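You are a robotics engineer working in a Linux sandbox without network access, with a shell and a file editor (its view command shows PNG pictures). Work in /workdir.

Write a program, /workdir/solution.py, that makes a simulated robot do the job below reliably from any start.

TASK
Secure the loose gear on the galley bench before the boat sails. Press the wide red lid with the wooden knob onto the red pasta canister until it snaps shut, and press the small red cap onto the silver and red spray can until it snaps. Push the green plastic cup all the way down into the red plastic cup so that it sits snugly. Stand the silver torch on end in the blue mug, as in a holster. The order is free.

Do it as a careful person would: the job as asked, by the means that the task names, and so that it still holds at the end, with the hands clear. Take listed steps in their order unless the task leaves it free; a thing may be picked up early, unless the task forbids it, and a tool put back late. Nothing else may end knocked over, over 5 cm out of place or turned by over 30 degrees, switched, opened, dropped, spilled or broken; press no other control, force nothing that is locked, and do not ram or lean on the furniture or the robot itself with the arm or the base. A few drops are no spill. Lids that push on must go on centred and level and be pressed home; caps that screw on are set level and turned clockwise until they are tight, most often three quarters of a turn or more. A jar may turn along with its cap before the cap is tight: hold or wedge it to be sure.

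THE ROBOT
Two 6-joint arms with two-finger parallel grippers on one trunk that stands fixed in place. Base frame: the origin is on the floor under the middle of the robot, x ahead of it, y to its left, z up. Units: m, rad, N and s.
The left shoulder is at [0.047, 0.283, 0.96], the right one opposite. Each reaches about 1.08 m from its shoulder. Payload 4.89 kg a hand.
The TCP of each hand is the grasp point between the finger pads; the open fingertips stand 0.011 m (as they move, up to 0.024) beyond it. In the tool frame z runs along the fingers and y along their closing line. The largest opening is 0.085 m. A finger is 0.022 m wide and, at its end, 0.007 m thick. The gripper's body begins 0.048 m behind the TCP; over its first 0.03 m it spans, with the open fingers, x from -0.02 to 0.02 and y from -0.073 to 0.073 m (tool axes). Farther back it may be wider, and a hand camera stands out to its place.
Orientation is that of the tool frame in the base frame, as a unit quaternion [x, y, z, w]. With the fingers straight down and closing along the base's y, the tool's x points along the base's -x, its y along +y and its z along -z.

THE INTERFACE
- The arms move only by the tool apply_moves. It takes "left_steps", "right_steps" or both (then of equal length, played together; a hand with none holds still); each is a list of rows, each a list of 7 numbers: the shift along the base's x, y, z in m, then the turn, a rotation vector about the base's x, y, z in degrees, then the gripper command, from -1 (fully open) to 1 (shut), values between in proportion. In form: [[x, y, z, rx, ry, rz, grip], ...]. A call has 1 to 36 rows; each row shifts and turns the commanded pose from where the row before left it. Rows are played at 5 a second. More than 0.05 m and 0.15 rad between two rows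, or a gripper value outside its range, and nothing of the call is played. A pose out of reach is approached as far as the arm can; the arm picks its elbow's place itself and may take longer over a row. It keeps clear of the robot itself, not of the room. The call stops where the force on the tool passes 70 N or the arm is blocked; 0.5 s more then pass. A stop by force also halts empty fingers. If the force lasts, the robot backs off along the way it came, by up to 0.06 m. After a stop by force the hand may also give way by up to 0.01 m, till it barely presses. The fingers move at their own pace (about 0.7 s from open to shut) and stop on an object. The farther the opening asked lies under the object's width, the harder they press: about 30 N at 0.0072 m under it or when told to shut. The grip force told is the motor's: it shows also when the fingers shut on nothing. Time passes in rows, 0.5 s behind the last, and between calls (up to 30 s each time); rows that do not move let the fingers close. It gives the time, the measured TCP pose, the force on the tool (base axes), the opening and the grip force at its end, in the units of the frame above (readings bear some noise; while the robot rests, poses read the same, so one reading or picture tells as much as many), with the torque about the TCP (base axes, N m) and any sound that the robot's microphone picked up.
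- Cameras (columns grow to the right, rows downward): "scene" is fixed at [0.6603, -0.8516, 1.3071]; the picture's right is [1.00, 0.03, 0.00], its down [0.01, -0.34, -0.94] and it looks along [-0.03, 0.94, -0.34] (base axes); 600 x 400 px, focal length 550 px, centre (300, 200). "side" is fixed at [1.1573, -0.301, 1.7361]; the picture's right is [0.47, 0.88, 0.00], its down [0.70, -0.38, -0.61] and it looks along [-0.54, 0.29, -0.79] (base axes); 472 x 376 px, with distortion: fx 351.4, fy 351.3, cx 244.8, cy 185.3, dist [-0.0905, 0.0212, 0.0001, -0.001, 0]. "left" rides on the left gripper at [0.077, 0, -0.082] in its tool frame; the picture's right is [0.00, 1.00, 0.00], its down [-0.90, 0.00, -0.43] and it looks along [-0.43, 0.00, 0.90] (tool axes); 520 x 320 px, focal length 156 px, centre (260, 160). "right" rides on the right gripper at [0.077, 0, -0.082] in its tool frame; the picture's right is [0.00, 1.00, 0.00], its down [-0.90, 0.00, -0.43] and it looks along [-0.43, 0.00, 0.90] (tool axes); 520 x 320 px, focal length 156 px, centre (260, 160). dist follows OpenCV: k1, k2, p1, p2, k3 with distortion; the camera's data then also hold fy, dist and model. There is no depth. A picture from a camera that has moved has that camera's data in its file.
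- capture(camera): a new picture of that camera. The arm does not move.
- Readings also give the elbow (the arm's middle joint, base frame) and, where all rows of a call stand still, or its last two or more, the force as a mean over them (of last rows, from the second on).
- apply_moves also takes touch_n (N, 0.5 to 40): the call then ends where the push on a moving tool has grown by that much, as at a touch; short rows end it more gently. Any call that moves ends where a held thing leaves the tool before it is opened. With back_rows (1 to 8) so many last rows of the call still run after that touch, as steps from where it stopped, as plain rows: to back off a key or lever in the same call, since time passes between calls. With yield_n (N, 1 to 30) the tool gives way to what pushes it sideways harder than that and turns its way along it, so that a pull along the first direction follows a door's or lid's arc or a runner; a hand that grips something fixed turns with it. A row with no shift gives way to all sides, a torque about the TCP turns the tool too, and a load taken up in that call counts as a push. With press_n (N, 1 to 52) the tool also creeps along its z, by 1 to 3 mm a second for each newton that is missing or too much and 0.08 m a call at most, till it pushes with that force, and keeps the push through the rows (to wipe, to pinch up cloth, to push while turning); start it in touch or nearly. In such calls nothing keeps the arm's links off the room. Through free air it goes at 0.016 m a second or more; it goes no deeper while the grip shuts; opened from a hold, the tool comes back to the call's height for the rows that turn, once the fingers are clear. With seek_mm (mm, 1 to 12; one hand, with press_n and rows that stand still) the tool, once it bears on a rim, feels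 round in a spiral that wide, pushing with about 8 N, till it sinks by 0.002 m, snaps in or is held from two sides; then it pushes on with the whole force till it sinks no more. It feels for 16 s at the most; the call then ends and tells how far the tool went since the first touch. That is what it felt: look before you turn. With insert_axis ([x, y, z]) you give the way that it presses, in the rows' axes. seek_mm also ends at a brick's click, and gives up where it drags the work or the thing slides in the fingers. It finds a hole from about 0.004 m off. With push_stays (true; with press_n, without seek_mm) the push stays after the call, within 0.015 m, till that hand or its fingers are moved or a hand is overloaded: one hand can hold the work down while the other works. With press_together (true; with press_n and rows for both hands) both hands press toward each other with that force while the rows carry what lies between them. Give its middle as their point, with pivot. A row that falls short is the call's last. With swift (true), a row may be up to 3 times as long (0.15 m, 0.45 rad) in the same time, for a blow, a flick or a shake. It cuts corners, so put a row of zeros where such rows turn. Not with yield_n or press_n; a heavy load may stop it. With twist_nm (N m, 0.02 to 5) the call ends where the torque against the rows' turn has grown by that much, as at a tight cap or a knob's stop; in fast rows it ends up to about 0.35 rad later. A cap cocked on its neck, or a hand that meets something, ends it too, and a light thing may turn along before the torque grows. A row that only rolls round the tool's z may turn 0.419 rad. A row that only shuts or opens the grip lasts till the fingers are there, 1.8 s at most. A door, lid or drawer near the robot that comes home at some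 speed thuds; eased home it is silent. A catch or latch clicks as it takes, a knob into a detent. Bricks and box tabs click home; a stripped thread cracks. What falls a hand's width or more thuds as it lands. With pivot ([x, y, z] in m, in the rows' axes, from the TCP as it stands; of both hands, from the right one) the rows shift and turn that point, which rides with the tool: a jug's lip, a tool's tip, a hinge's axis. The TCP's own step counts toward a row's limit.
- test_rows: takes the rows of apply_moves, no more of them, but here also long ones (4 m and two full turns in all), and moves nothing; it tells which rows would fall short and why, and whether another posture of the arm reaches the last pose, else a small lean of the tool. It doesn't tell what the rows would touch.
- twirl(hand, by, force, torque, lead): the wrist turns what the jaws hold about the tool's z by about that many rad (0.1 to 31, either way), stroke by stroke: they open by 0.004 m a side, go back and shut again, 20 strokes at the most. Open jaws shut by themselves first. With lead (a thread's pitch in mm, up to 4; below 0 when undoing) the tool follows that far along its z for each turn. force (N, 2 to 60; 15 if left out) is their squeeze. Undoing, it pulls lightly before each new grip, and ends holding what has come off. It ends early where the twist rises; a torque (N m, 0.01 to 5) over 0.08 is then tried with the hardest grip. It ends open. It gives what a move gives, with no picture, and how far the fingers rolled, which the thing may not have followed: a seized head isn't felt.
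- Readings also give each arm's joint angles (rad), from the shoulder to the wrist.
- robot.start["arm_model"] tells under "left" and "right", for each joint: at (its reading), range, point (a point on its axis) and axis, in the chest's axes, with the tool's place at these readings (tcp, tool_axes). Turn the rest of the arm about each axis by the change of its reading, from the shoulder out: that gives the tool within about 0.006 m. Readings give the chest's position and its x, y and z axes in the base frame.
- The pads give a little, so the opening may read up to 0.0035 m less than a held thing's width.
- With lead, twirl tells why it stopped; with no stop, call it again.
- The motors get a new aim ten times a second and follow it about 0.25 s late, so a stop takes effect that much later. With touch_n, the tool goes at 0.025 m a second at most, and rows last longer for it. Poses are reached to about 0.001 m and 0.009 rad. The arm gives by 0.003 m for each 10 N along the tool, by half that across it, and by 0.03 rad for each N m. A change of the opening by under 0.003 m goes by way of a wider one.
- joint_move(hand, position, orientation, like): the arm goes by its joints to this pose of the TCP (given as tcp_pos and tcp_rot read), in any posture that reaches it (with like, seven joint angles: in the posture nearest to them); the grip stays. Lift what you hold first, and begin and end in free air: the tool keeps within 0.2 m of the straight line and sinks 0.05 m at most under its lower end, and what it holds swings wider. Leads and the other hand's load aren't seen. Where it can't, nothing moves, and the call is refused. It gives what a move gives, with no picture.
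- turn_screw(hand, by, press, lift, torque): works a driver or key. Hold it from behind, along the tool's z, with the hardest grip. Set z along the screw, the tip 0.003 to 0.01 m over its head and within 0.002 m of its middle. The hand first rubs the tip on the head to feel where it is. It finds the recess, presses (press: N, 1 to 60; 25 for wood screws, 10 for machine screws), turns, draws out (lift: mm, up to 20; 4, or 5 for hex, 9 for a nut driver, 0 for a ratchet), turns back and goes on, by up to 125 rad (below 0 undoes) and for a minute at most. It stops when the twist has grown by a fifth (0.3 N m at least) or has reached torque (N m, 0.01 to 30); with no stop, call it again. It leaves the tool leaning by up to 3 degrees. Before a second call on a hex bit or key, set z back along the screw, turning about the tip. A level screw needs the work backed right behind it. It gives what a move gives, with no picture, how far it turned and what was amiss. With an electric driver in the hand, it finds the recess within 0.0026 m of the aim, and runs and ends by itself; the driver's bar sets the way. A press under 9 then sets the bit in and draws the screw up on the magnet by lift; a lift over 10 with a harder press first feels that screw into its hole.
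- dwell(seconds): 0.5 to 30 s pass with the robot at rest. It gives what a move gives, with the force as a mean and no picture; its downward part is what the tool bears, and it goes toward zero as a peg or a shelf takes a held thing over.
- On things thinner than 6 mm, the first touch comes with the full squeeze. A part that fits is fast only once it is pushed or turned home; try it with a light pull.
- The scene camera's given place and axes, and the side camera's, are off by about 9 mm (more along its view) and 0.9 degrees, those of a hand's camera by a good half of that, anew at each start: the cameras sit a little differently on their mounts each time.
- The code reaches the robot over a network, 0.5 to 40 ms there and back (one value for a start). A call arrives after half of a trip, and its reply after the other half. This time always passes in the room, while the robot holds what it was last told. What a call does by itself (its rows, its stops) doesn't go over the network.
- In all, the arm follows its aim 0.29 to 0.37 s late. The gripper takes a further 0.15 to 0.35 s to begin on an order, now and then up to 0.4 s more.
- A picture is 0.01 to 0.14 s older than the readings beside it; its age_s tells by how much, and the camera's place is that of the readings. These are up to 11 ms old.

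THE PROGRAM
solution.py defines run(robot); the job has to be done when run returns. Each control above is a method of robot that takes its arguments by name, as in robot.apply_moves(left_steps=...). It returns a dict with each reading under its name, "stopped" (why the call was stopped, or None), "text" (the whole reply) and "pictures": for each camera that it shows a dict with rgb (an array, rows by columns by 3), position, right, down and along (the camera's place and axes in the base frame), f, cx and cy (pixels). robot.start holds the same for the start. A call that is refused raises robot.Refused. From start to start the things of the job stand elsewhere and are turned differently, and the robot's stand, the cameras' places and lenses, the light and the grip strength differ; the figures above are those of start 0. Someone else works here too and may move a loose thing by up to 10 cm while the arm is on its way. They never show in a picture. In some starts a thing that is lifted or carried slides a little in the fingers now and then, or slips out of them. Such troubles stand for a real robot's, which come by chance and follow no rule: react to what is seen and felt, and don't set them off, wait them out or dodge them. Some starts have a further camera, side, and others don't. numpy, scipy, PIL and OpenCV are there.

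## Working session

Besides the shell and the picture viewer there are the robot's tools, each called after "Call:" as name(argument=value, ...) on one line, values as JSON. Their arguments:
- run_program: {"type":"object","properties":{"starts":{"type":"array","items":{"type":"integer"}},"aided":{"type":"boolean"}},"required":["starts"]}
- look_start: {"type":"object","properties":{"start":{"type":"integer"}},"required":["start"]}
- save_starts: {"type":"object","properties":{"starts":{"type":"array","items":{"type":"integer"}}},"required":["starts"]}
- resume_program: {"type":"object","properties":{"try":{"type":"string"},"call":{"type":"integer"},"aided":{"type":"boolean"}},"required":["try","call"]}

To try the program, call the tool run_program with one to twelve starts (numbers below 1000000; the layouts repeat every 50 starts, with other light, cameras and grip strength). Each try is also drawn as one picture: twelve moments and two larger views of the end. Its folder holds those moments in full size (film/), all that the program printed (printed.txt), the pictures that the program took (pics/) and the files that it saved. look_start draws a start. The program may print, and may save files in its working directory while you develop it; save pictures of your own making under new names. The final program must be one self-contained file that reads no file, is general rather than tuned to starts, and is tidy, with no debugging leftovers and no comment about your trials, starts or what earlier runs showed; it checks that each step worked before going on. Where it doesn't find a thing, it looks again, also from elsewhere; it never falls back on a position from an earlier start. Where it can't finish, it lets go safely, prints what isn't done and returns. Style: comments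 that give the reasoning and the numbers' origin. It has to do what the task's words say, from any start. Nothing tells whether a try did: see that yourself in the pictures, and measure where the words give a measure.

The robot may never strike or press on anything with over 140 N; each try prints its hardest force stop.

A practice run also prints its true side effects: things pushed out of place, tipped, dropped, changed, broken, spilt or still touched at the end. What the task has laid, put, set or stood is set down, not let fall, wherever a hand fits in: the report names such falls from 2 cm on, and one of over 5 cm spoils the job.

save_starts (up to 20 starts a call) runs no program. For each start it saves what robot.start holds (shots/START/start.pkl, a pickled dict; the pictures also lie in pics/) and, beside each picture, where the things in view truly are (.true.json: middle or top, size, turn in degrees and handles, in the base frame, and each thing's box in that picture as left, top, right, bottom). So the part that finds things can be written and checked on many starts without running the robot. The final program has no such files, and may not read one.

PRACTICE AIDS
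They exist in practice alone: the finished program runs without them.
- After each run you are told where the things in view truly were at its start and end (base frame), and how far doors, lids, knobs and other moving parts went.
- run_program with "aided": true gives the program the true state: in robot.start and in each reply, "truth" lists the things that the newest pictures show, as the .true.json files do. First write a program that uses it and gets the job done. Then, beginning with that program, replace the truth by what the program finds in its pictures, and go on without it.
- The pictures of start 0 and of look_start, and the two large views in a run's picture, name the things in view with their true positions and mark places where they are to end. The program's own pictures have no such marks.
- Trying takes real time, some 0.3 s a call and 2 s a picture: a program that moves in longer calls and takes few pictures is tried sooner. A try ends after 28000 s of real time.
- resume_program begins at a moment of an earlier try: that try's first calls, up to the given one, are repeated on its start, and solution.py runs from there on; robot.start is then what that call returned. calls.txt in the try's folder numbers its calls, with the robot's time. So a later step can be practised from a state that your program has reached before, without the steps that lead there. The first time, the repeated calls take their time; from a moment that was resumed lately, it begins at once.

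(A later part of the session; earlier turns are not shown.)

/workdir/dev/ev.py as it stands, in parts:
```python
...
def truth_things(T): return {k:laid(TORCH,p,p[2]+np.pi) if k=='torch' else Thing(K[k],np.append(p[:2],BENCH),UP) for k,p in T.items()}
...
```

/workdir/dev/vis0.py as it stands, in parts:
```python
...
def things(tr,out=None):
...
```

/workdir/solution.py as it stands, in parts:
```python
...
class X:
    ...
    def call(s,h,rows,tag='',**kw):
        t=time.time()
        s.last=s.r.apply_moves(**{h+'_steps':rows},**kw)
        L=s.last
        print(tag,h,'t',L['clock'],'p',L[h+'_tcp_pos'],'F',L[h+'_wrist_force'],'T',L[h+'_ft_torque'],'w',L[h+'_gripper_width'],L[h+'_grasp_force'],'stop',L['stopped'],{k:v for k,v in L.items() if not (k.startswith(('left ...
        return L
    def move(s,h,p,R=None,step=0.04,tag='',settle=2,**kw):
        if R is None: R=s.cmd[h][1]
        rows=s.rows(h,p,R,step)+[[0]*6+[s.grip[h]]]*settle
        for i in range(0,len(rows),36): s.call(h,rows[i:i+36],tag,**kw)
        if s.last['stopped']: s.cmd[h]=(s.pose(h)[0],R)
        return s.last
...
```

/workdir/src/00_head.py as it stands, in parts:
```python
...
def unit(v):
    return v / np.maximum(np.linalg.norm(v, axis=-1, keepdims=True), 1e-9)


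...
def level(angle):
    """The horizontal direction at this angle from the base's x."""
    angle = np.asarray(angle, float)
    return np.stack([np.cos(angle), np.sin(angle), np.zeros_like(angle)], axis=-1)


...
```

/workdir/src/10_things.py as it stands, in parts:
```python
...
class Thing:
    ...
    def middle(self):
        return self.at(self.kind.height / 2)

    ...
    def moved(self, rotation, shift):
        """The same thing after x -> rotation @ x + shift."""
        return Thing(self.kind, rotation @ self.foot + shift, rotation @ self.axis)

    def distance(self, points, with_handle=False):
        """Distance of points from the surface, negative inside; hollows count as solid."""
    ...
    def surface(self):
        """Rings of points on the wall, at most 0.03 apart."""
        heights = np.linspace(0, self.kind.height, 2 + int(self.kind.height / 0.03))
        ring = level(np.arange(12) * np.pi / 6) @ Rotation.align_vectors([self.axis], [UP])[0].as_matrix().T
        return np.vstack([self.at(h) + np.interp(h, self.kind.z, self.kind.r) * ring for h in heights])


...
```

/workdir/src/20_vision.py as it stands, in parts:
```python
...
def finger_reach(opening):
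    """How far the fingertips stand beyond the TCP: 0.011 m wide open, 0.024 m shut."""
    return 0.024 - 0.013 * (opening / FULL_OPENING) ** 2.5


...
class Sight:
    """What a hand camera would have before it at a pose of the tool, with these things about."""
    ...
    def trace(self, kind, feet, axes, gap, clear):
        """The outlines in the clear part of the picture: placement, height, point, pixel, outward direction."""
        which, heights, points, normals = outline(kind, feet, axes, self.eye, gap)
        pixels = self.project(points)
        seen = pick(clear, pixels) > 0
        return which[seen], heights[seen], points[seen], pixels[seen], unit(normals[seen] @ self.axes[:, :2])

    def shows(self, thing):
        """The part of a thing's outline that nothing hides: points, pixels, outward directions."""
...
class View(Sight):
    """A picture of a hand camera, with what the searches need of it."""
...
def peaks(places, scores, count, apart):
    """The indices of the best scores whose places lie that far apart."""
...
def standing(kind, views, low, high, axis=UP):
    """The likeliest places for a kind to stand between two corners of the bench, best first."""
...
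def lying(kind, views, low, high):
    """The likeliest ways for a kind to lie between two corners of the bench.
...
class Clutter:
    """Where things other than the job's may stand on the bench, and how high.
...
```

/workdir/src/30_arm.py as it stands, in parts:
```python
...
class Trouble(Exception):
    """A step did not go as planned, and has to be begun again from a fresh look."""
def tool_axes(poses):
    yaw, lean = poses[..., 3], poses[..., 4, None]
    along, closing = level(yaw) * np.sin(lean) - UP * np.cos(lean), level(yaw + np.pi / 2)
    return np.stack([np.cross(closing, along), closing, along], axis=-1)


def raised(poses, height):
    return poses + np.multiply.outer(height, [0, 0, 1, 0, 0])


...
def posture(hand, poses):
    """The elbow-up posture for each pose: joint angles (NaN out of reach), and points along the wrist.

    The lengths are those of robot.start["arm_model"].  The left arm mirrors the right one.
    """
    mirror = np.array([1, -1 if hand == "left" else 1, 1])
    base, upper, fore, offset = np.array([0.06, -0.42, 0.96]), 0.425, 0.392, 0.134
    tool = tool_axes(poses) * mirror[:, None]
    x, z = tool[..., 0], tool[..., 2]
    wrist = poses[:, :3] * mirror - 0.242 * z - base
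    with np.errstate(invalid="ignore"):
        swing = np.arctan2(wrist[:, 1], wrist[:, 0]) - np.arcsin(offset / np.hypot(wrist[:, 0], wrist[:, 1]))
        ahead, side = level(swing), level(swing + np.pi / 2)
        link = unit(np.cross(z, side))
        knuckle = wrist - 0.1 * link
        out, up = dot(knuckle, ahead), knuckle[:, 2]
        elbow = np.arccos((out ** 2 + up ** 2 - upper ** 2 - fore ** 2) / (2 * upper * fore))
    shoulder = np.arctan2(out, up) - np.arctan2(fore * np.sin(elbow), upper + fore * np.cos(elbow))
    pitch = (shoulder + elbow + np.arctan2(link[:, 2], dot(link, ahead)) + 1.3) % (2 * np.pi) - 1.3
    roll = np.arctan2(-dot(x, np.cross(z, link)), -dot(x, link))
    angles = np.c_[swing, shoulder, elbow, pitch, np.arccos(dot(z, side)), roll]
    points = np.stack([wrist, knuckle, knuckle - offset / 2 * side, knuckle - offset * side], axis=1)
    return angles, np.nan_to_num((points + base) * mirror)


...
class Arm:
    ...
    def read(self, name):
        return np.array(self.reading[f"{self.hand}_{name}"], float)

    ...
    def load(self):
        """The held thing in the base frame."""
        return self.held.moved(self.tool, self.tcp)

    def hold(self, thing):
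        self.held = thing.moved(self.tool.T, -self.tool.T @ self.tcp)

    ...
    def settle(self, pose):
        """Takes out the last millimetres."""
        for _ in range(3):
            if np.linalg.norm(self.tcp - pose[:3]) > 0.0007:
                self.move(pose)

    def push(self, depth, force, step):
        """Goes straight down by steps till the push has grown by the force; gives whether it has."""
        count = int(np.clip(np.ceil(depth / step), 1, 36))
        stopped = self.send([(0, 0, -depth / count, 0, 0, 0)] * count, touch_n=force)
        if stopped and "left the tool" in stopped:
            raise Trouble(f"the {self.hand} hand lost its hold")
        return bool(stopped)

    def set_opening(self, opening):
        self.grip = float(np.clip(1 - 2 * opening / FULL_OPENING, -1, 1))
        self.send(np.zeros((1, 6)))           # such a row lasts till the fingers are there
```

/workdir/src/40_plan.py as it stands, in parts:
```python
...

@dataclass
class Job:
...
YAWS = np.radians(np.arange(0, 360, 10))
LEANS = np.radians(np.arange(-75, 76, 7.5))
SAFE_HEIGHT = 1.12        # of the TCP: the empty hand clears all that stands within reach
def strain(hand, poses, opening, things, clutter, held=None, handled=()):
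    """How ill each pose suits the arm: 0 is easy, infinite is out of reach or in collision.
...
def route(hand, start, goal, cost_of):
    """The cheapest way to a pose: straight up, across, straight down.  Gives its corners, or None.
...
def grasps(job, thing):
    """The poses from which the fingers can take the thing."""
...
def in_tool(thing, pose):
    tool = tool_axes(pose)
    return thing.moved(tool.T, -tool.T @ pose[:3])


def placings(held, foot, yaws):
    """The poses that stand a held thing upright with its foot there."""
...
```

```bash
cd /workdir; python3 - <<'E'
s=open('src/40_plan.py').read()
a=s.index('@dataclass'); b=s.index('YAWS =')
s=s[:a]+'''@dataclass(frozen=True)
class Job:
    """A thing to be put on or into another.  Heights count from each one's foot."""
    text: str
    kind: Kind
    target: Kind
    seat: float           # the height on the target where the thing's foot ends
    hold: float           # the height where the fingers take the thing
    width: float          # how wide it is there
    room: float           # how far below that the fingertips may reach
    opening: float        # of the fingers, on their way in and out
    push: float           # the force that brings it home
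    tips: tuple = None    # for pressing on top of it: the fingers' opening and the height they meet
    snaps: bool = False
    play: float = 0.004   # how far off the target's middle it may end


# The torch comes last, as it is the easiest to knock over.  It stands on its wide head and
# is held just behind its switch, where its weight twists it least in the fingers.
JOBS = [
    Job("press the wide lid onto the pasta canister", LID, CANISTER, seat=0.1215, hold=0.038, width=0.021,
        room=0.0115, opening=0.06, push=15, tips=(0.045, 0.023), snaps=True),
    Job("press the cap onto the spray can", CAP, CAN, seat=0.13, hold=0.026, width=0.066,
        room=0.02, opening=FULL_OPENING, push=22, tips=(0.01, 0.046), snaps=True),
    Job("push the green cup into the red cup", GREEN_CUP, RED_CUP, seat=0.0445, hold=0.092, width=0.0735,
        room=0.03, opening=FULL_OPENING, push=15, tips=(0.066, 0.1)),
    Job("stand the torch in the mug", TORCH, MUG, seat=0.004, hold=0.106, width=0.028,
        room=0.022, opening=0.07, push=2.5, play=0.02),
]
'''+s[b:]
open('src/40_plan.py','w').write(s)
E
cat > src/50_galley.py <<'E'
# ---------------------------------------------------------------- the work

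# In the order in which they are sought: each one found is masked out for those that look like it.
KINDS = [GREEN_CUP, CANISTER, LID, MUG, RED_CUP, CAP, CAN, TORCH]
WHOLE_BENCH = (0.42, -0.6), (1.1, 0.68)       # as far as the arms reach
SURE = 0.45                                   # look-alikes stay below this, the things themselves above
# Poses of the right hand that show its half of the bench from all sides; the left mirrors them.
SURVEY = np.array([(0.60, -0.22, 1.22, 0, 0), (0.84, -0.20, 1.15, 0, 0.26), (0.66, -0.40, 1.12, -1.3, -0.26),
                   (0.70, -0.17, 1.12, 1.3, 0), (0.62, -0.24, 1.13, 2.6, -0.35)])
PARKED = np.array([0.38, -0.55, 1.25, 0, 0])


def for_hand(hand, pose):
    return pose * [1, -1, 1, -1, 1] if hand == "left" else pose


class Galley:
    """What is known of the bench, and the steps of the work."""

    def __init__(self, robot):
        self.robot = robot
        self.arms = [Arm(robot, hand) for hand in HANDS]
        self.things = {}              # by kind: where it was last seen; held and lost things are left out
        self.last_place = {}          # by kind: where to begin looking when it is lost
        self.views = {}               # by kind: pictures that show it where it is now
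        self.pressed = set()          # the jobs whose thing was heard or felt to go home
        self.clutter = None

    # ---- moving

    def costs(self, arm, poses, opening=None, held=None, handled=()):
        return strain(arm.hand, poses, arm.opening if opening is None else opening, self.things.values(),
                      self.clutter, held or arm.held, handled)

    def travel(self, arm, goal):
        """Takes the arm to a pose through free air, once the other arm is out of its way."""
        for other in self.arms:
            if other is not arm:
                self.park(other)
        self.go(arm, goal)

    def go(self, arm, goal):
        corners = route(arm.hand, arm.pose, goal, lambda poses: self.costs(arm, poses))
        if corners is None:
            raise Trouble(f"the {arm.hand} arm has no clear way")
        arm.move(*corners)

    def park(self, arm):
        parked = for_hand(arm.hand, PARKED)
        if np.linalg.norm(arm.tcp - parked[:3]) > 0.02:
            self.go(arm, parked)

    def rise(self, arm, height):
        """Goes straight up to a height, or as near to it as the arm reaches."""
        poses = raised(arm.pose, np.linspace(0, max(height - arm.tcp[2], 0), 20))
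        reached = np.nan_to_num(posture(arm.hand, poses)[0][:, 2]) > JOINT_RANGES[2, 0]
        arm.move(poses[max(np.cumprod(reached).sum() - 1, 0)])

    # ---- looking

    def about(self, arm, pose=None):
        """The things that can hide one another, with the arm's load as it is at this pose."""
        if arm.held is None:
            return list(self.things.values())
        return [*self.things.values(), arm.load if pose is None else arm.held.moved(tool_axes(pose), pose[:3])]

    def look(self, arm):
        picture = self.robot.capture(camera=arm.hand)["pictures"][arm.hand]
        return View(arm.camera, picture, arm.opening, self.about(arm))

    def look_all_round(self):
        views = []
        for arm in [arm for arm in self.arms if arm.held] or self.arms:
            for pose in SURVEY:
                pose = for_hand(arm.hand, pose)
                if arm.held:          # keep the load upright, and as high as the empty fingers would be
                    pose = np.append(raised(pose, arm.tcp[2] - arm.load.foot[2])[:4], arm.pose[4])
                if np.isfinite(self.costs(arm, pose[None])[0]):
                    self.travel(arm, pose)
                    views.append(self.look(arm))
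        return views

    def survey(self):
        """Finds the things, and by them how the cameras sit on the hands."""
        views, cameras = self.look_all_round(), [arm.camera for arm in self.arms]
        # A wrong guess or two is outvoted here, and the true cameras then tell right from wrong.
        guesses = [thing for kind in KINDS if kind.colour != "silver" for thing in standing(kind, views, *WHOLE_BENCH)[:1]]
        fit(guesses, views, cameras=cameras, reaches=(8, 6, 4, 3, 2))
        for kind in KINDS:
            self.find(kind, views, *WHOLE_BENCH)
            for view in views:
                view.things = list(self.things.values())
        fitted = fit(self.things.values(), views, cameras=cameras, reaches=(3, 2, 2))
        self.things = {thing.kind: thing for thing, _ in fitted}
        self.clutter = Clutter(views, list(self.things.values()))

    def find(self, kind, views, low, high):
        """Seeks a thing between two corners of the bench, as it stands or as it may have fallen."""
        ways = [lambda: standing(kind, views, low, high), lambda: lying(kind, views, low, high),
                lambda: standing(kind, views, low, high, -UP)]
        others = [thing for thing in self.things.values() if thing.kind is not kind]
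        best, sureness = None, SURE
        for way in ways[1::-1] if kind is TORCH else ways:
            free = [c for c in way() if all(other.distance(c.middle) > 0.01 or other.foot[2] > c.middle[2] for other in others)]
            thing, sure = best_of(free, views)
            if sure > sureness:
                best, sureness = thing, sure
            if sureness > SURE + 0.12:
                break
        if best:
            self.note(best, views)
        return best is not None

    def note(self, thing, views=()):
        self.things[thing.kind], self.views[thing.kind] = thing, list(views)

    def lose(self, kind):
        if kind in self.things:
            self.last_place[kind] = self.things.pop(kind).middle

    def viewpoints(self, arm, thing, poses, count):
        """Of these poses, those that show a thing best, each from another side."""
        costs = self.costs(arm, poses)
        poses, costs = poses[costs < 3], costs[costs < 3]
        merits, sides = [], []
        for pose, cost in zip(poses, costs):
            sight = Sight(arm.camera, pose[:3], tool_axes(pose), arm.opening, self.about(arm, pose))
            ray = sight.eye - thing.middle
            merits.append(len(sight.shows(thing)[0]) / np.linalg.norm(ray) ** 0.5 / (1 + cost))
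            sides.append(unit(ray))
        return poses[peaks(np.array(sides), np.array(merits), count, 0.6)]

    def locate(self, kind):
        """Finds a lost thing: first round its last place, then on the whole bench."""
        if kind in self.things:
            return
        if kind in self.last_place:
            place = self.last_place[kind]
            holding = [arm for arm in self.arms if arm.held]
            arm = (holding or [self.arms[int(place[1] < 0)]])[0]
            height = SAFE_HEIGHT + (arm.tcp[2] - arm.load.foot[2] if arm.held else 0)
            leans = [arm.pose[4]] if arm.held else [0, 0.45]
            poses = np.array([(*(place + 0.12 * level(way))[:2], height, yaw, lean)
                              for way, yaw, lean in product(YAWS[::4], YAWS[::6], leans)])
            views = []
            for pose in self.viewpoints(arm, Thing(kind, np.append(place[:2], BENCH), UP), poses, 3):
                self.travel(arm, pose)
                views.append(self.look(arm))
            if views and self.find(kind, views, place[:2] - 0.16, place[:2] + 0.16):
                return
        if not self.find(kind, self.look_all_round(), *WHOLE_BENCH):
            raise Trouble(f"the {kind.name} is not to be seen")

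    def confirm(self, kind, view):
        """Checks in a new picture that a thing is still there, and betters its place."""
        thing = self.things[kind]
        if len(view.shows(thing)[0]) < 30:
            return
        if fit([thing], [view])[0][1] < 0.4:
            self.lose(kind)
            raise Trouble(f"the {kind.name} is not where it was")
        views = [view] + [v for v in self.views[kind] if np.linalg.norm(v.eye - thing.middle) < 0.3]
        self.note(fit([thing], views, reaches=(3, 2, 2))[0][0], views)

    def measure_load(self, job, arm, view):
        """Sees whether the load has slid or swung in the fingers."""
        if abs(arm.opening - job.width) > 0.012:
            raise Trouble(f"the {job.kind.name} has slipped out of the fingers")
        load, (x, y, z) = arm.load, arm.tool.T
        freedom = block_diag([0.004 * x, 0.002 * y, 0.004 * z], [0.01 * x, 0.06 * y, 0.01 * z])
        (seen, support), = fit([load], [view], freedom)
        if support > 0.4:
            arm.hold(seen)

    # ---- the steps

    def placing_costs(self, job, arm, held, poses):
        """What it costs to stand the load at these poses and let go of it."""
        handled, lift = (job.kind, job.target), job.target.height - job.seat + 0.02
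        return (self.costs(arm, poses, job.opening, held, handled)
                + 0.5 * self.costs(arm, raised(poses, lift), job.opening, held, handled) + 0.3 * poses[:, 4] ** 2)

    def choose(self, job):
        """The arm and the grasp that take the thing and bring it to its seat with the least strain."""
        thing, seat = self.things[job.kind], self.things[job.target].at(job.seat)
        poses = grasps(job, thing)
        options = []
        for arm in self.arms:
            taking = sum(share * self.costs(arm, raised(poses, lift), job.opening, handled=(job.kind,))
                         for share, lift in ((1, 0), (0.3, 0.05), (0.3, 0.11))) + 0.3 * poses[:, 4] ** 2
            putting = {}              # it depends only on how the thing lies in the fingers
            for pose, cost in zip(poses[np.isfinite(taking)], taking[np.isfinite(taking)]):
                held = in_tool(thing, pose)
                key = tuple(np.round(held.axis, 2))
                if key not in putting:
                    putting[key] = self.placing_costs(job, arm, held, placings(held, seat, YAWS)).min()
                options.append((cost + putting[key] + 0.02 * abs(posture(arm.hand, pose[None])[0][0, 5]), arm, pose))
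        cost, arm, pose = min(options, key=lambda option: option[0], default=(np.inf, None, None))
        if np.isinf(cost):
            raise Trouble(f"no grasp brings the {job.kind.name} to the {job.target.name}")
        return arm, pose

    def take(self, job):
        """Picks the thing up, looking at it again on each stage of the way down."""
        arm, grasp = self.choose(job)
        planned = self.things[job.kind]
        clear = planned.surface()[:, 2].max() - grasp[2] + 0.026      # the fingertips are then above it
        arm.set_opening(job.opening)
        self.travel(arm, raised(grasp, clear + 0.07))
        for lift in (clear + 0.012, 0, 0):
            self.confirm(job.kind, self.look(arm))
            thing, pose = self.things[job.kind], grasp.copy()
            pose[:3] += thing.at(job.hold) - planned.at(job.hold)
            if not thing.upright:
                pose[3] += np.cross(planned.axis, thing.axis)[2]
            if np.linalg.norm(raised(pose, lift)[:3] - arm.tcp) > 0.001:
                arm.move(raised(pose, lift), guard=4)
        arm.set_opening(0)
        if abs(arm.opening - job.width) > 0.006:
            self.lose(job.kind)
            raise Trouble(f"the fingers did not close on the {job.kind.name}")
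        # The fingers have drawn it into their middle plane.
        arm.hold(self.things.pop(job.kind))
        arm.held = Thing(job.kind, arm.held.foot * [1, 0, 1], unit(arm.held.axis * [1, 0, 1]))
        self.pressed.discard(job)
        self.rise(arm, arm.tcp[2] + 0.02)
        return arm

    def put(self, job, arm):
        """Brings the load over its seat, looks at both, and lowers it till it is home."""
        def placing(yaws):
            return placings(arm.held, self.things[job.target].at(job.seat), yaws)

        poses = placing(YAWS)
        rolls = posture(arm.hand, poses)[0][:, 5] - arm.read("joint angles")[6] * (-1 if arm.hand == "left" else 1)
        costs = self.placing_costs(job, arm, arm.held, poses) + 0.02 * np.abs(np.nan_to_num(rolls))
        if np.isinf(costs.min()):
            raise Trouble(f"the {job.target.name} is out of reach")
        yaw = [poses[costs.argmin(), 3]]
        lift = job.target.height - job.seat + 0.025
        # Right above the target the load hides it, so look from beside it first.
        hover = raised(placing(yaw)[0], lift)
        beside = np.array([hover + [*(away * level(way) + up * UP), 0, 0]
                           for way, away, up in product(YAWS[::3], (0.06, 0.1), (0, 0.04))])
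        for pose in self.viewpoints(arm, self.things[job.target], beside, 1):
            self.travel(arm, pose)
            view = self.look(arm)
            self.measure_load(job, arm, view)
            self.confirm(job.target, view)
        self.travel(arm, raised(placing(yaw)[0], lift))
        view = self.look(arm)
        self.measure_load(job, arm, view)
        self.confirm(job.target, view)

        pose = placing(yaw)[0]
        arm.settle(raised(pose, lift - 0.015))
        arm.heard = ""
        if not arm.push(lift - 0.015 - 0.005, 4, 0.004):
            arm.push(0.014, job.push, 0.001)
        elif arm.tcp[2] - pose[2] < 0.008:
            arm.push(0.014, job.push, 0.001)
        else:
            raise Trouble(f"the {job.kind.name} met the {job.target.name} too early")
        if "snap" in arm.heard or not job.snaps:
            self.pressed.add(job)
        seated = self.things[job.target]
        self.let_go(job, arm, Thing(job.kind, seated.at(job.seat), UP))

    def let_go(self, job, arm, thing):
        """Opens before it lifts, or the fingers would pull a lid off again."""
        arm.set_opening(job.opening)
        arm.held = None
        self.note(thing)
        self.rise(arm, thing.at(thing.kind.height)[2] + 0.05)

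    def press(self, job, arm):
        """Presses the thing home with the fingertips, which can't slide as the grip can."""
        opening, height = job.tips
        poses = np.array([(*self.things[job.kind].at(height), yaw, lean) for yaw, lean in product(YAWS, LEANS)])
        tool = tool_axes(poses)
        # Leaning fingers meet it with their lower corners.
        poses[:, :3] -= finger_reach(opening) * tool[..., 2] + 0.011 * np.sign(poses[:, 4:].round(3)) * tool[..., 0]
        costs = self.costs(arm, poses, opening, handled=(job.kind, job.target)) + 2 * poses[:, 4] ** 2
        costs += 0.02 * (1 - np.cos(poses[:, 3] - arm.pose[3]))
        if np.isinf(costs.min()):
            raise Trouble(f"the {job.kind.name} is out of reach")
        pose = poses[costs.argmin()]
        arm.set_opening(opening)
        self.travel(arm, raised(pose, job.kind.height - height + 0.03))
        arm.settle(raised(pose, job.kind.height - height + 0.015))
        arm.heard = ""
        arm.push(arm.tcp[2] - pose[2] + 0.004, 3, 0.003)
        if arm.push(0.02, job.push + 5, 0.001) and ("snap" in arm.heard or arm.tcp[2] < pose[2] + 0.001):
            self.pressed.add(job)
        self.rise(arm, pose[2] + job.kind.height - height + 0.04)

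    def inspect(self, job, arm):
        """Looks from two sides at the thing on its target; gives whether it sits centred, level and low."""
        thing = self.things[job.kind]
        yaw, lean = arm.pose[3:]
        poses = np.array([(*(thing.at(job.kind.height + 0.05) + away * level(way)), yaw, lean)
                          for way, away in product(YAWS[::3], (0.05, 0.12))])
        views = []
        for pose in self.viewpoints(arm, thing, poses, 2):
            self.travel(arm, pose)
            views.append(self.look(arm))
        (target, _), = fit([self.things[job.target]], views)
        (thing, support), = fit([thing], views, LOOSE)
        if support < 0.4:
            self.lose(job.kind)
            return False
        self.note(thing, views)
        offset = thing.foot - target.at(job.seat)
        return np.linalg.norm(offset[:2]) < job.play and offset[2] < 0.004 and thing.axis[2] > np.cos(0.07)

    def do(self, job):
        """One attempt at a job; gives whether it is then done."""
        self.locate(job.target)
        holding = [arm for arm in self.arms if arm.held]
        if not holding:
            self.locate(job.kind)
        arm = holding[0] if holding else self.take(job)
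        self.put(job, arm)
        if job not in self.pressed:
            self.press(job, arm)
        return self.inspect(job, arm) and job in self.pressed

    def recover(self, job):
        """After trouble, gets the hands up and clear."""
        for arm in self.arms:
            if arm.held and abs(arm.opening - job.width) > 0.012:
                self.last_place[job.kind], arm.held = arm.load.middle, None
            if arm.held is None and arm.grip > 0.9:
                arm.set_opening(job.opening)
            self.rise(arm, SAFE_HEIGHT)


def run(robot):
    galley = Galley(robot)
    galley.survey()
    for job in JOBS:
        for _ in range(3):
            try:
                if galley.do(job):
                    break
            except Trouble as trouble:
                print(f"Trying again: {trouble}.")
                galley.recover(job)
        else:
            print(f"Not done: {job.text}.")
    for arm in galley.arms:
        galley.park(arm)
E
cat > dev/trace.py <<'E'

# ======== development only ========
import pickle as _pk, time as _tm, traceback as _tb, functools as _ft
np.set_printoptions(precision=1,suppress=True,linewidth=200)
class _Log:
    def __init__(s,robot):
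        s.r=robot; s.start=robot.start; s.Refused=robot.Refused; s.log=[('start',{},s.pack(robot.start))]; s.truth=[]; s.clock=0
    def pack(s,rep):
        rep=dict(rep)
        if rep.get('pictures'): rep['pictures']={c:{**p,'rgb':cv2.imencode('.png',p['rgb'])[1]} for c,p in rep['pictures'].items() if c in HANDS}
        return rep
    def __getattr__(s,name):
        def f(**kw):
            rep=getattr(s.r,name)(**kw); s.log.append((name,kw,s.pack(rep)))
            if 'clock' in rep: s.clock=rep['clock']
            if name=='capture': s.truth=rep.get('truth') or []
            if name=='apply_moves' and (rep['stopped'] or rep.get('heard') or 'touch_n' in kw and kw['touch_n']!=4):
                h='left' if 'left_steps' in kw else 'right'
                _p('move',h,kw.get('touch_n'),'z %.4f'%rep[h+'_tcp_pos'][2],'F',rep[h+'_wrist_force'],'w',rep[h+'_gripper_width'],str(rep['stopped'])[:60],rep.get('heard',''))
            return rep
        return f
_R=None; _OUT=[]
def _p(*a): _OUT.append('%3d %5.1f '%(len(_R.log)-1,_R.clock)+' '.join(map(str,a)))
def _true(kind,near):
    best=None
    for t in _R.truth:
        n=t['name']
        ok={LID:n=='lid' and max(t['size'])>.1 and t['size'][0]<.12,CAP:n=='lid' and abs(t['size'][0]-.066)<.003,CAN:n=='penetrating oil can',CANISTER:n=='canister',TORCH:n=='torch',MUG:n=='mug blue',RED_CUP:n=='plastic cup',GREEN_CUP:n=='plastic cup'}[kind]
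        if ok:
            c=np.array(t['centre'] if 'centre' in t else t['top'])
            if best is None or np.linalg.norm(c-near)<np.linalg.norm(best[0]-near): best=c,t.get('tilt')
    return best
def _err(th):
    t=_true(th.kind,th.middle)
    return '%s at %s'%(th.kind.name,(th.middle*1000).round())+(' err %s tilt %.1f/%s'%((th.middle-t[0])*1000,np.degrees(np.arccos(min(th.axis[2],1))),t[1]) if t else '')
def _wrap(name,after):
    f=getattr(Galley,name)
    def g(self,*a,**k):
        r=f(self,*a,**k); after(self,r,*a); return r
    setattr(Galley,name,g)
_fit=fit; _LAST=[0]
def fit(*a,**k):
    r=_fit(*a,**k); _LAST.append(r[0][1] if r else 0); return r
_best=best_of
def best_of(c,*a,**k):
    r=_best(c,*a,**k); _p('  best_of',r[0] and _err(r[0]),r[0] and r[0].axis,'%.2f'%r[1]); return r
_wrap('survey',lambda s,r:_p('cams',*[a.camera.error*1000 for a in s.arms]))
_wrap('confirm',lambda s,r,k,v:_p('confirm',_err(s.things[k]),'n',len(v.shows(s.things[k])[0]),'sup %.2f'%_LAST[-2]))
_wrap('measure_load',lambda s,r,j,a,v:_p('load',_err(a.load),'held',a.held.foot*1000,'sup %.2f'%_LAST[-1],'w',a.opening))
_wrap('choose',lambda s,r,j:_p('choose',r[0].hand,r[1][:3]*1000,np.degrees(r[1][3:])))
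_wrap('take',lambda s,r,j:_p('took',r.held.foot*1000,'w',r.opening,'f',r.read('grasp_force')))
_wrap('inspect',lambda s,r,j,a:_p('inspect',r,j.kind in s.things and (_err(s.things[j.kind]),(s.things[j.kind].foot-s.things[j.target].at(j.seat))*1000),'sup %.2f'%_LAST[-1]))
_print=print
def print(*a): _p('PRINT',*a); _print(*a)
_run=run
def run(robot):
    global _R
    _R=_Log(robot); t=_tm.process_time()
    try: _run(_R)
    except Exception: _p(_tb.format_exc()); _print(_tb.format_exc())
    finally:
        _p('cpu %.0f'%(_tm.process_time()-t))
        _pk.dump(_R.log,open('log.pkl','wb')); open('trace.txt','w').write('\n'.join(_OUT)+'\n')
E
cat > build.sh <<'E'
#!/bin/bash
cd /workdir; cat src/*.py > solution.py
[ "$1" = final ] || cat dev/trace.py >> solution.py
python3 -m pyflakes solution.py 2>/dev/null | head; python3 -c "import ast;ast.parse(open('solution.py').read())"; wc -l solution.py
E
chmod +x build.sh; ./build.sh; df -h . | tail -1; python3 - <<'E'
import pickle
L=pickle.load(open('/workdir/runs/009_start5/log.pkl','rb'))
for t in L[0]['truth']: print(t)
E
```

```text
1207 solution.py
/dev/vda        252G  1.8G   80G   3% /
{'name': 'canister', 'centre': [0.886, -0.321, 0.927], 'size': [0.106, 0.106, 0.135], 'yaw': 23.0, 'tilt': 0, 'foot_top_z': [0.86, 0.995]}
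{'name': 'penetrating oil can', 'centre': [0.595, 0.191, 0.941], 'size': [0.066, 0.066, 0.162], 'yaw': 122.0, 'tilt': 0, 'foot_top_z': [0.86, 1.021]}
{'name': 'plastic cup', 'centre': [0.769, -0.185, 0.91], 'size': [0.074, 0.072, 0.1], 'yaw': 151.0, 'tilt': 0, 'foot_top_z': [0.86, 0.96]}
{'name': 'spare beaker', 'top': [0.75, -0.054, 0.864], 'size': [0.039, 0.039], 'yaw': 157.0}
{'name': 'torch', 'centre': [0.613, -0.016, 0.882], 'size': [0.167, 0.044, 0.044], 'yaw': -50.0, 'tilt': 0, 'foot_top_z': [0.86, 0.904], 'handles': [[0.598, 0.001, 0.878]]}
{'name': 'mug blue', 'top': [0.616, -0.278, 0.864], 'size': [0.057, 0.057], 'yaw': -7.0}
{'name': 'enamel mug', 'centre': [0.631, -0.28, 0.9], 'size': [0.118, 0.086, 0.08], 'yaw': -7.0, 'tilt': 0, 'foot_top_z': [0.86, 0.94], 'handles': [[0.687, -0.287, 0.911]]}
{'name': 'lid', 'centre': [0.66, 0.33, 0.883], 'size': [0.066, 0.066, 0.046], 'yaw': -90.0, 'tilt': 0, 'foot_top_z': [0.86, 0.905]}
{'name': 'plastic cup', 'centre': [0.75, -0.054, 0.91], 'size': [0.074, 0.072, 0.1], 'yaw': 157.0, 'tilt': 0, 'foot_top_z': [0.86, 0.96]}
{'name': 'lid', 'centre': [0.64, -0.41, 0.882], 'size': [0.112, 0.112, 0.044], 'yaw': -90.0, 'tilt': 0, 'foot_top_z': [0.86, 0.904], 'handles': [[0.64, -0.41, 0.899]]}
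{'name': 'dish brush', 'centre': [0.785, 0.47, 0.88], 'size': [0.25, 0.05, 0.039], 'yaw': -88.0, 'tilt': 0, 'foot_top_z': [0.86, 0.899], 'handles': [[0.782, 0.535, 0.873]]}
```

```bash
cd /workdir; cat > dev/layouts.py <<'E'
import json
def layout(n):
    T={}
    for f in glob.glob('/workdir/shots/%d/pics/*.true.json'%n):
        j=json.load(open(f)); tr=j if isinstance(j,list) else [v for v in j.values() if isinstance(v,list)][0]
        vis0.things(tr,T)
    cups=T.pop('cups',[])
    for p in cups:
        if 'red' in T and np.linalg.norm(p[:2]-T['red'][:2])>0.02: T['green']=p
    return truth_things(T)
class FakeRobot:
    def __init__(s,n): s.start=pickle.load(open('/workdir/shots/%d/start.pkl'%n,'rb'))
E
cat > /tmp/t3.py <<'E'
exec(open('/workdir/dev/ev.py').read()); exec(open('/workdir/dev/layouts.py').read())
for n in range(50):
    T=layout(n); g=Galley(FakeRobot(n)); g.things={t.kind:t for t in T.values()}; line='%2d '%n; t0=time.time()
    for job in JOBS:
        if job.kind not in g.things or job.target not in g.things: line+='| missing %-24s'%job.kind.name; continue
        try:
            arm,pose=g.choose(job); th=g.things.pop(job.kind); arm.held=in_tool(th,pose); seat=g.things[job.target].at(job.seat)
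            P=placings(arm.held,seat,YAWS); c=g.placing_costs(job,arm,arm.held,P); q=P[c.argmin()]
            r=route(arm.hand,raised(pose,0.02),raised(q,job.target.height-job.seat+.025),lambda p:strain(arm.hand,p,job.width,g.things.values(),None,arm.held))
            arm.held=None; c0=g.costs(arm,pose[None],job.opening)[0]
            line+='| %s %4d %3d %.1f >%4d %3d %.1f %s '%(arm.hand[0],*np.degrees(pose[3:]),c0,*np.degrees(q[3:]),c.min(),'NOROUTE' if r is None else '%d:%.2f'%(len(r),r[1][2]))
            g.things[job.kind]=Thing(job.kind,seat,UP)
        except Trouble as e: line+='| %-32s'%'TROUBLE'
    print(line,'%.1fs'%(time.time()-t0))
E
python3 /tmp/t3.py
```

```text
 0 | missing canister lid            | l  310  -7 0.2 >   0  -7 0.0 4:1.10 | l    0  14 0.0 >   0  14 0.0 4:1.11 | r  158 -45 0.0 >   0  48 0.2 4:1.11  1.5s
 1 | missing canister lid            | l  280  14 0.0 >   0  14 0.0 4:1.10 | l  350  14 0.0 > 330  14 0.1 4:1.08 | r  151 -45 0.0 >   0  48 0.2 4:1.11  1.5s
 2 | r  350  14 0.0 >  10  14 0.0 4:1.10 | l  310   7 0.2 >   0   7 0.0 4:1.10 | l  350  29 0.0 > 310  29 0.1 4:1.11 | l   96 -45 0.0 >   0  48 0.2 4:1.11  1.9s
 3 | r  350  -7 0.0 > 130  -7 0.0 4:1.10 | l  130   7 0.0 >   0   7 0.0 4:1.10 | l    0  14 0.0 > 330  14 0.0 4:1.11 | r  170 -45 0.0 >   0  48 0.2 4:1.11  2.2s
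 4 | r    0  -7 0.0 > 140  -7 0.0 4:1.10 | l   20   0 0.0 >   0   0 0.0 4:1.10 | l    0   0 0.0 >   0   0 0.0 4:1.11 | missing torch                    2.2s
 5 | r  300  -7 0.0 > 220  -7 0.0 4:1.10 | l    0   0 0.0 >   0   0 0.0 4:1.10 | r   10   0 0.0 >   0   0 0.0 4:1.11 | r  130 -45 0.0 >  50  48 0.2 4:1.11  2.9s
 6 | missing canister lid            | l   10   0 0.0 >   0   0 0.0 4:1.10 | l    0  14 0.0 > 320  14 0.0 4:1.11 | l   42 -45 0.0 >   0  48 0.2 4:1.11  1.9s
 7 | r  350   0 0.0 >   0   0 0.0 4:1.10 | l    0   0 0.0 >   0   0 0.0 4:1.10 | l  350  14 0.0 >   0  14 0.0 4:1.11 | r   75 -14 0.1 >  90  78 2.0 4:1.10  2.6s
 8 | missing canister lid            | l  130   7 0.0 >   0   7 0.0 4:1.10 | l  350  29 0.0 >   0  29 0.1 4:1.11 | r    0  29 0.0 > 230 -63 0.5 5:1.10  1.5s
 9 | missing canister lid            | l   40   0 0.2 >   0   0 0.0 4:1.10 | l    0   7 0.0 > 330   7 0.0 4:1.11 | r   11  29 0.0 >   0 -63 0.4 5:1.10  1.3s
10 | missing canister lid            | l  330  14 0.0 >   0  14 0.0 4:1.10 | r   29   7 0.0 >   0   7 0.0 4:1.08 | l   58 -22 0.4 > 330  70 0.6 4:1.10  2.0s
11 | r  310   0 0.0 >   0   0 0.0 4:1.10 | l   10   0 0.0 >   0   0 0.0 4:1.10 | l  350   7 0.0 > 310   7 0.0 4:1.11 | l  -87 -45 0.0 >   0  48 0.2 4:1.11  2.6s
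12 | missing canister lid            | missing spray can cap           | l  350  29 0.0 > 320  29 0.1 4:1.11 | l  -78 -45 0.0 >   0  48 0.2 4:1.11  1.1s
13 | missing canister lid            | l   29   0 0.0 >   0   0 0.0 4:1.10 | l    0   0 0.0 >   0   0 0.0 4:1.11 | l   -4 -45 0.0 >   0  48 0.2 4:1.11  2.0s
14 | r    0   0 0.0 >   0   0 0.0 4:1.10 | l   10   0 0.0 >   0   0 0.0 4:1.10 | l  230   7 0.0 > 330   7 0.0 4:1.11 | r   84  14 1.2 > 300 -78 0.9 4:1.10  2.4s
15 | r    0   0 0.0 >   0   0 0.0 4:1.10 | l   10   0 0.0 >   0   0 0.0 4:1.10 | l  350  14 0.0 >   0  14 0.0 4:1.11 | l  348  29 0.0 >  40 -63 0.4 4:1.10  2.1s
16 | r  310   0 0.0 >   0   0 0.0 4:1.10 | l   20   0 0.0 >   0   0 0.0 4:1.10 | l    0  14 0.0 >   0  14 0.0 4:1.11 | r   54 -29 0.0 > 340  63 0.4 NOROUTE  2.6s
17 | r  350   0 0.0 >   0   0 0.0 4:1.10 | missing spray can cap           | l  350  14 0.0 >   0  14 0.0 4:1.11 | l  -42 -22 1.4 > 330  70 0.6 4:1.10  1.6s
18 | r  350   0 0.0 >   0   0 0.0 4:1.10 | l   10   0 0.0 >   0   0 0.0 4:1.10 | r  250 -37 0.0 > 220 -37 0.3 4:1.08 | l  -65 -37 0.0 >   0  55 0.3 4:1.11  2.5s
19 | missing canister lid            | missing spray can cap           | r   29  22 0.0 >   0  22 0.0 4:1.11 | r  113 -45 0.0 >   0  48 0.2 4:1.11  1.4s
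20 | r  340   0 0.0 >   0   0 0.0 4:1.10 | l  110   0 0.1 >   0   0 0.0 4:1.10 | r   20  14 0.0 >  20  14 0.1 4:1.11 | l  -32 -45 0.0 >   0  48 0.2 NOROUTE  3.0s
21 | r  350   0 0.0 >   0   0 0.0 4:1.10 | l  350   0 0.2 >   0   0 0.0 4:1.10 | l  340   7 0.0 >  50   7 0.0 4:1.08 | r   72 -14 1.2 > 280  78 1.9 4:1.10  2.5s
22 | r  350   0 0.0 >   0   0 0.0 4:1.10 | l    0   0 0.2 >   0   0 0.0 4:1.10 | l  350  14 0.0 > 300  14 0.0 4:1.11 | l -140 -37 0.0 >   0  55 0.3 4:1.11  2.8s
23 | r    0  -7 0.0 > 130  -7 0.0 4:1.10 | missing spray can cap           | l  350   7 0.0 >   0   7 0.0 4:1.11 | l   65 -29 0.0 > 320  63 0.4 4:1.10  1.7s
24 | missing canister lid            | l    0   0 0.0 >   0   0 0.0 4:1.10 | l  350   7 0.0 >   0   7 0.0 4:1.11 | r   91 -14 2.4 > 100  78 1.9 4:1.10  1.5s
25 | missing canister lid            | l   10   0 0.0 >   0   0 0.0 4:1.10 | l    0   7 0.0 > 310   7 0.0 4:1.11 | r  328  14 0.6 > 310 -78 0.8 4:1.10  2.1s
26 | r  300   0 0.0 >   0   0 0.0 4:1.10 | l    0   0 0.0 >   0   0 0.0 4:1.10 | l  350   7 0.0 > 330   7 0.0 4:1.11 | r   51 -37 0.0 > 100  55 0.3 4:1.11  2.8s
27 | r    0  14 0.0 >  20  14 0.0 4:1.10 | missing spray can cap           | l  350   7 0.0 > 330   7 0.0 4:1.08 | missing torch                    1.6s
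28 | missing canister lid            | missing spray can cap           | l  320  14 0.0 > 310  14 0.0 4:1.11 | r    1  29 0.0 >  70 -63 0.4 4:1.10  1.1s
29 | r  350   0 0.0 >   0   0 0.0 4:1.10 | l  340  -7 0.3 >   0  -7 0.0 4:1.10 | l  350  14 0.0 > 320  14 0.0 4:1.11 | l  -88 -45 0.0 >   0  48 0.2 4:1.11  2.6s
30 | missing canister lid            | l    0   0 0.0 >   0   0 0.0 4:1.10 | l  350  22 0.0 >   0  22 0.0 4:1.11 | r  148 -45 0.0 >  90  48 0.2 4:1.11  1.8s
31 | r    0   0 0.0 >   0   0 0.0 4:1.10 | l   10   0 0.0 >   0   0 0.0 4:1.10 | l  270   7 0.0 > 330   7 0.0 4:1.11 | l  108 -45 0.0 >   0  48 0.2 4:1.11  2.5s
32 | missing canister lid            | missing spray can cap           | l  350  22 0.0 > 320  22 0.0 4:1.11 | r   58   0 0.9 > 300 -93 2.7 NOROUTE  0.9s
33 | missing canister lid            | l    0   0 0.0 >   0   0 0.0 4:1.10 | r   29  22 0.0 >   0  22 0.0 4:1.08 | r  291  29 0.0 > 300 -63 0.4 4:1.10  1.7s
34 | r  350   0 0.0 >   0   0 0.0 4:1.10 | l   10  -7 0.0 >   0  -7 0.0 4:1.10 | l  350   7 0.0 >   0   7 0.0 4:1.11 | r  111 -45 0.0 > 100  48 0.2 4:1.11  2.2s
35 | missing canister lid            | missing spray can cap           | l  350  29 0.0 >   0  29 0.1 4:1.08 | l   92 -22 1.5 > 330  70 0.6 4:1.10  0.6s
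36 | missing canister lid            | l   10   0 0.0 >   0   0 0.0 4:1.10 | l  340  29 0.0 >   0  29 0.1 4:1.11 | r  143 -45 0.0 >  90  48 0.2 4:1.11  1.3s
37 | r  350   0 0.0 >   0   0 0.0 4:1.10 | l    0   0 0.0 >   0   0 0.0 4:1.10 | l    0  14 0.0 > 320  14 0.0 4:1.14 | r  172 -45 0.0 >  90  48 0.2 4:1.11  4.6s
38 | r    0  -7 0.0 > 119  -7 0.0 4:1.10 | l   10   0 0.0 >   0   0 0.0 4:1.10 | l  350   7 0.0 > 330   7 0.1 4:1.08 | l    9 -52 0.3 >   0  40 0.2 5:1.08  3.2s
39 | r    0   0 0.0 >   0   0 0.0 4:1.10 | l  350   0 0.2 >   0   0 0.0 4:1.10 | l  110 -45 0.0 > 119 -45 0.7 4:1.08 | l  -63 -37 0.0 >   0  55 0.3 4:1.11  3.1s
40 | r    0   0 0.0 >   0   0 0.0 4:1.10 | l   10   0 0.0 >   0   0 0.0 4:1.10 | l    0   7 0.0 > 330   7 0.0 4:1.08 | r  299  14 0.8 > 310 -78 0.8 4:1.10  2.5s
41 | r  280   0 0.0 >   0   0 0.0 4:1.10 | l  310   0 0.1 >   0   0 0.0 4:1.10 | l  350   7 0.0 >   0   7 0.0 4:1.11 | l -107 -45 0.0 >   0  48 0.2 4:1.11  2.5s
42 | r  350   7 0.0 >  10   7 0.0 4:1.10 | l    0   0 0.0 >   0   0 0.0 4:1.10 | l  320   7 0.0 >   0   7 0.0 4:1.11 | l   18 -22 0.0 >   0  70 0.6 4:1.10  2.5s
43 | r  340  -7 0.0 > 119  -7 0.0 4:1.10 | l   10   0 0.1 >   0   0 0.0 4:1.10 | l  350  22 0.0 > 330  22 0.0 4:1.11 | l -104 -29 0.1 >   0  63 0.4 4:1.10  2.1s
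44 | r  350   0 0.0 >   0   0 0.0 4:1.10 | l   10   0 0.0 >   0   0 0.0 4:1.10 | l    0  14 0.0 >   0  14 0.0 4:1.11 | r   91   0 1.9 > 310 -93 2.6 4:1.07  2.6s
45 | r  350   0 0.0 >   0   0 0.0 4:1.10 | missing spray can cap           | l  350  22 0.0 >   0  22 0.0 4:1.11 | l   92 -45 0.0 >   0  48 0.2 4:1.11  1.9s
46 | r  350  14 0.0 >  10  14 0.0 4:1.10 | l   40   0 0.1 >   0   0 0.0 4:1.10 | l  350  14 0.0 > 320  14 0.0 4:1.11 | l   93 -22 0.0 > 340  70 0.6 4:1.10  2.8s
47 | r  280   0 0.0 >   0   0 0.0 4:1.10 | l   10   0 0.0 >   0   0 0.0 4:1.10 | l  350  14 0.0 >   0  14 0.0 4:1.11 | l -105 -45 0.0 >   0  48 0.2 4:1.11  2.1s
48 | missing canister lid            | l    0   0 0.0 >   0   0 0.0 4:1.10 | l  350  14 0.0 > 300  14 0.0 4:1.11 | l   54 -52 0.0 >   0  40 0.2 4:1.11  1.9s
49 | missing canister lid            | missing spray can cap           | l    0  22 0.0 > 320  22 0.1 4:1.08 | l  -16 -37 0.0 >   0  55 0.3 5:1.11  0.9s
```

Call:
run_program(starts=[3], aided=true)

```text
start 3: the program ran to its end; ended at 272 s after 116 calls; force stops 0; side effects: torch is still touched; picture: runs/010_start3/film.png
truly, at the start (base frame, m): canister middle [0.834, -0.16, 0.927], turned -169.0 degrees; penetrating oil can middle [0.61, 0.397, 0.941], turned 4.0 degrees; plastic cup middle [0.873, 0.219, 0.911], turned 19.0 degrees; spare beaker top [0.813, -0.027, 0.864], turned -96.0 degrees; torch middle [0.655, 0.15, 0.882], turned -10.0 degrees; mug blue top [0.667, -0.189, 0.864], turned 31.0 degrees; enamel mug middle [0.68, -0.181, 0.9], turned 31.0 degrees; lid middle [0.69, -0.36, 0.882], turned -90.0 degrees; plastic cup middle [0.813, -0.027, 0.91], turned -96.0 degrees; lid middle [0.71, 0.38, 0.883], turned -90.0 degrees
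truly, at the end (base frame, m): canister middle [0.833, -0.159, 0.927], turned -169.0 degrees; penetrating oil can middle [0.611, 0.397, 0.941], turned 6.0 degrees; plastic cup middle [0.813, -0.028, 0.954], turned -10.0 degrees; spare beaker top [0.813, -0.028, 0.864], turned -94.0 degrees; torch middle [0.406, 0.552, 1.23], turned -1.0 degrees; mug blue top [0.667, -0.189, 0.864], turned 31.0 degrees; lid middle [0.611, 0.397, 1.013], turned 33.0 degrees
truly, parts that move: top drawer unit drawer slides from 0 (shut) to 475 (open) mm: 0 at the start, 0 to 0 on the way, 0 at the end; kitchen scale tare button slides from 0 (shut) to 2 (open) mm: -0 at the start, -0 to -0 on the way, -0 at the end; spray bottle trigger turns from 0 (shut) to 20 (open) degrees: -0 at the start, -0 to -0 on the way, -0 at the end; second drawer unit drawer slides from 0 (shut) to 475 (open) mm: 0 at the start, 0 to 0 on the way, 0 at the end; pan locker door turns from 0 (shut) to 108 (open) degrees: 0 at the start, 0 to 0 on the way, 0 at the end
Trying again: the blue mug is not where it was.
Trying again: the left arm has no clear way.
Trying again: the left arm has no clear way.
Not done: stand the torch in the mug.
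```

```bash
cd /workdir; cut -c1-170 runs/010_start3/trace.txt | sed 's/the force on the tool changed by as much as was asked/TOUCH/'; ls runs/010_start3
```

```text
 22  57.3   best_of green cup at [873. 219. 910.] err [ 0.4  0.2 -1. ] tilt 0.0/0 [0. 0. 1.] 0.76
 22  57.3   best_of pasta canister at [ 834. -161.  928.] err [ 0.1 -0.6  0.5] tilt 0.0/0 [0. 0. 1.] 0.72
 22  57.3   best_of canister lid at [ 690. -361.  882.] err [-0.4 -1.  -0.5] tilt 0.0/0 [0. 0. 1.] 0.89
 22  57.3   best_of blue mug at [ 666. -189.  899.] err [-1.5 -0.1 35. ] tilt 0.0/None [0. 0. 1.] 0.64
 22  57.3   best_of red cup at [813. -28. 910.] err [ 0.1 -0.5  0. ] tilt 0.0/0 [0. 0. 1.] 0.74
 22  57.3   best_of spray can cap at [710. 380. 883.] [0. 0. 1.] 0.85
 22  57.3   best_of spray can at [610. 397. 940.] err [-0.1  0.1 -0.5] tilt 0.0/0 [0. 0. 1.] 0.63
 22  57.3   best_of torch at [653. 151. 879.] err [-1.7  0.7 -3. ] tilt 93.4/0 [-1.   0.2 -0.1] 0.69
 22  57.3 cams [ 0.3 -2.7 -6.7  6.5  6.3  6.4] [ 1.2  0.6  1.1 -2.3 -6.  -1.8]
 22  57.3 choose right [ 691.4 -361.3  911.3] [350.   -7.5]
 25  96.3 confirm canister lid at [ 690. -361.  882.] err [-0.1 -0.7 -0.5] tilt 0.0/0 n 151 sup 0.98
 27  99.7 confirm canister lid at [ 690. -361.  882.] err [-0.1 -0.5 -0.5] tilt 0.0/0 n 127 sup 0.70
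 29 102.0 confirm canister lid at [ 690. -361.  882.] err [-0.2 -0.5 -0.5] tilt 0.0/0 n 122 sup 0.64
 32 106.8 took [-4.4  0.  51.3] w 0.0209 f 19.9
 34 112.2 load canister lid at [ 782. -247. 1084.] err [-0.8 -0.2  2.6] tilt 0.6/0 held [-4.9 -0.3 49.1] sup 0.96 w 0.0209
 34 112.2 confirm pasta canister at [ 834. -160.  928.] err [-0.2 -0.5  0.5] tilt 0.0/0 n 159 sup 0.85
 36 115.2 load canister lid at [ 835. -161. 1045.] err [-0.6 -0.4  2. ] tilt 0.4/1 held [-4.8 -0.3 48.8] sup 0.92 w 0.0209
 36 115.2 confirm pasta canister at [ 834. -160.  928.] err [-0.2 -0.5  0.5] tilt 0.0/0 n 16 sup 0.94
 41 124.1 move right 15 z 1.0327 F [-0.3, -0.2, 0.4] w 0.0209 stopped in row 12 (right hand): the force on the tool change snap
 47 131.6 inspect True ('canister lid at [ 833. -160. 1005.] err [ 0.2 -0.9  1.9] tilt 0.4/0', array([-0.5,  0.5,  1.9])) sup 0.92
 47 131.6 choose left [709.5 380.  886. ] [130.    7.5]
 51 146.0 confirm spray can cap at [709. 380. 883.] err [-0.5  0.1  0. ] tilt 0.0/0 n 94 sup 0.95
 53 149.4 confirm spray can cap at [709. 380. 883.] err [-0.6  0.2  0. ] tilt 0.0/0 n 96 sup 0.92
 55 152.7 confirm spray can cap at [710. 380. 883.] err [-0.4  0.1  0. ] tilt 0.0/0 n 92 sup 0.87
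 58 157.7 took [ 2.8  0.  25. ] w 0.0656 f 19.3
 61 170.0 load spray can cap at [ 524.  349. 1070.] err [-0.6  1.3  1.1] tilt 3.3/0 held [ 5.2 -0.6 23.4] sup 0.95 w 0.0656
 61 170.0 confirm spray can at [610. 397. 940.] err [-0.2  0.1 -0.5] tilt 0.0/0 n 227 sup 0.80
 63 172.8 load spray can cap at [ 608.  395. 1068.] err [-0.6  1.2  1.3] tilt 0.9/3 held [ 4.6 -0.9 23.8] sup 1.00 w 0.0656
 63 172.8 confirm spray can at [610. 397. 940.] err [-0.5  0.2 -0.5] tilt 0.0/0 n 170 sup 0.73
 66 180.4 move left 22 z 1.0097 F [-1.5, -2.3, 10.5] w 0.0652 None snap
 72 188.7 inspect True ('spray can cap at [ 610.  397. 1014.] err [-0.5 -0.2  1.1] tilt 2.2/0', array([1.6, 0.3, 1.2])) sup 0.86
 72 188.7 choose left [873.4 219.2 952. ] [ 0. 15.]
 75 196.0 confirm green cup at [873. 219. 910.] err [-0.1  0.4 -1. ] tilt 0.0/0 n 160 sup 0.88
 77 199.3 confirm green cup at [873. 219. 910.] err [-0.   0.4 -1. ] tilt 0.0/0 n 162 sup 0.85
 79 202.2 confirm green cup at [873. 219. 910.] err [-0.1  0.3 -1. ] tilt 0.0/0 n 143 sup 0.64
 82 207.2 took [22.8  0.  88.7] w 0.0727 f 19.6
 84 210.7 load green cup at [ 864.   61. 1037.] err [-0.7  0.8  0.5] tilt 1.2/1 held [23.7  0.7 86.9] sup 1.00 w 0.0727
 84 210.7 confirm red cup at [813. -26. 910.] err [-0.2  0.6  0. ] tilt 0.0/0 n 164 sup 0.85
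 86 214.0 load green cup at [ 810.  -27. 1035.] err [-1.6  0.8  1. ] tilt 0.7/1 held [24.9  0.8 86.1] sup 1.00 w 0.0727
 86 214.0 confirm red cup at [813. -27. 910.] err [-0.3  0.5 -0. ] tilt 0.0/0 n 128 sup 0.84
 91 225.7 move left 15 z 0.9932 F [2.0, 0.8, 11.8] w 0.0727 None 
 97 234.4 inspect True ('green cup at [812. -28. 955.] err [-1.1 -0.3  0.9] tilt 1.3/0', array([-2. , -2. ,  0.4])) sup 0.87
 97 234.4 choose left [624.4 155.9 888.6] [349.8  30. ]
100 240.3 confirm torch at [652. 150. 879.] err [-2.7 -0.1 -3. ] tilt 93.4/0 n 151 sup 0.74
102 243.6 confirm torch at [652. 150. 879.] err [-2.6  0.1 -3. ] tilt 93.4/0 n 153 sup 0.72
104 246.9 confirm torch at [653. 150. 879.] err [-2.4  0.2 -3. ] tilt 93.4/0 n 163 sup 0.62
106 250.2 took [-94.7  -0.   59.5] w 0.0295 f 19.9
109 259.2 load torch at [ 716. -275. 1090.] err [ 0.3 -1.6  6.6] tilt 1.2/94 held [-91.1  -0.1  58.1] sup 0.56 w 0.0295
109 259.2 PRINT Trying again: the blue mug is not where it was.
111 261.6 PRINT Trying again: the left arm has no clear way.
113 263.5 PRINT Trying again: the left arm has no clear way.
115 265.3 PRINT Not done: stand the torch in the mug.
116 272.4 cpu 46
calls.txt
film
film.png
log.pkl
pics
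printed.txt
solution.py
trace.txt
```

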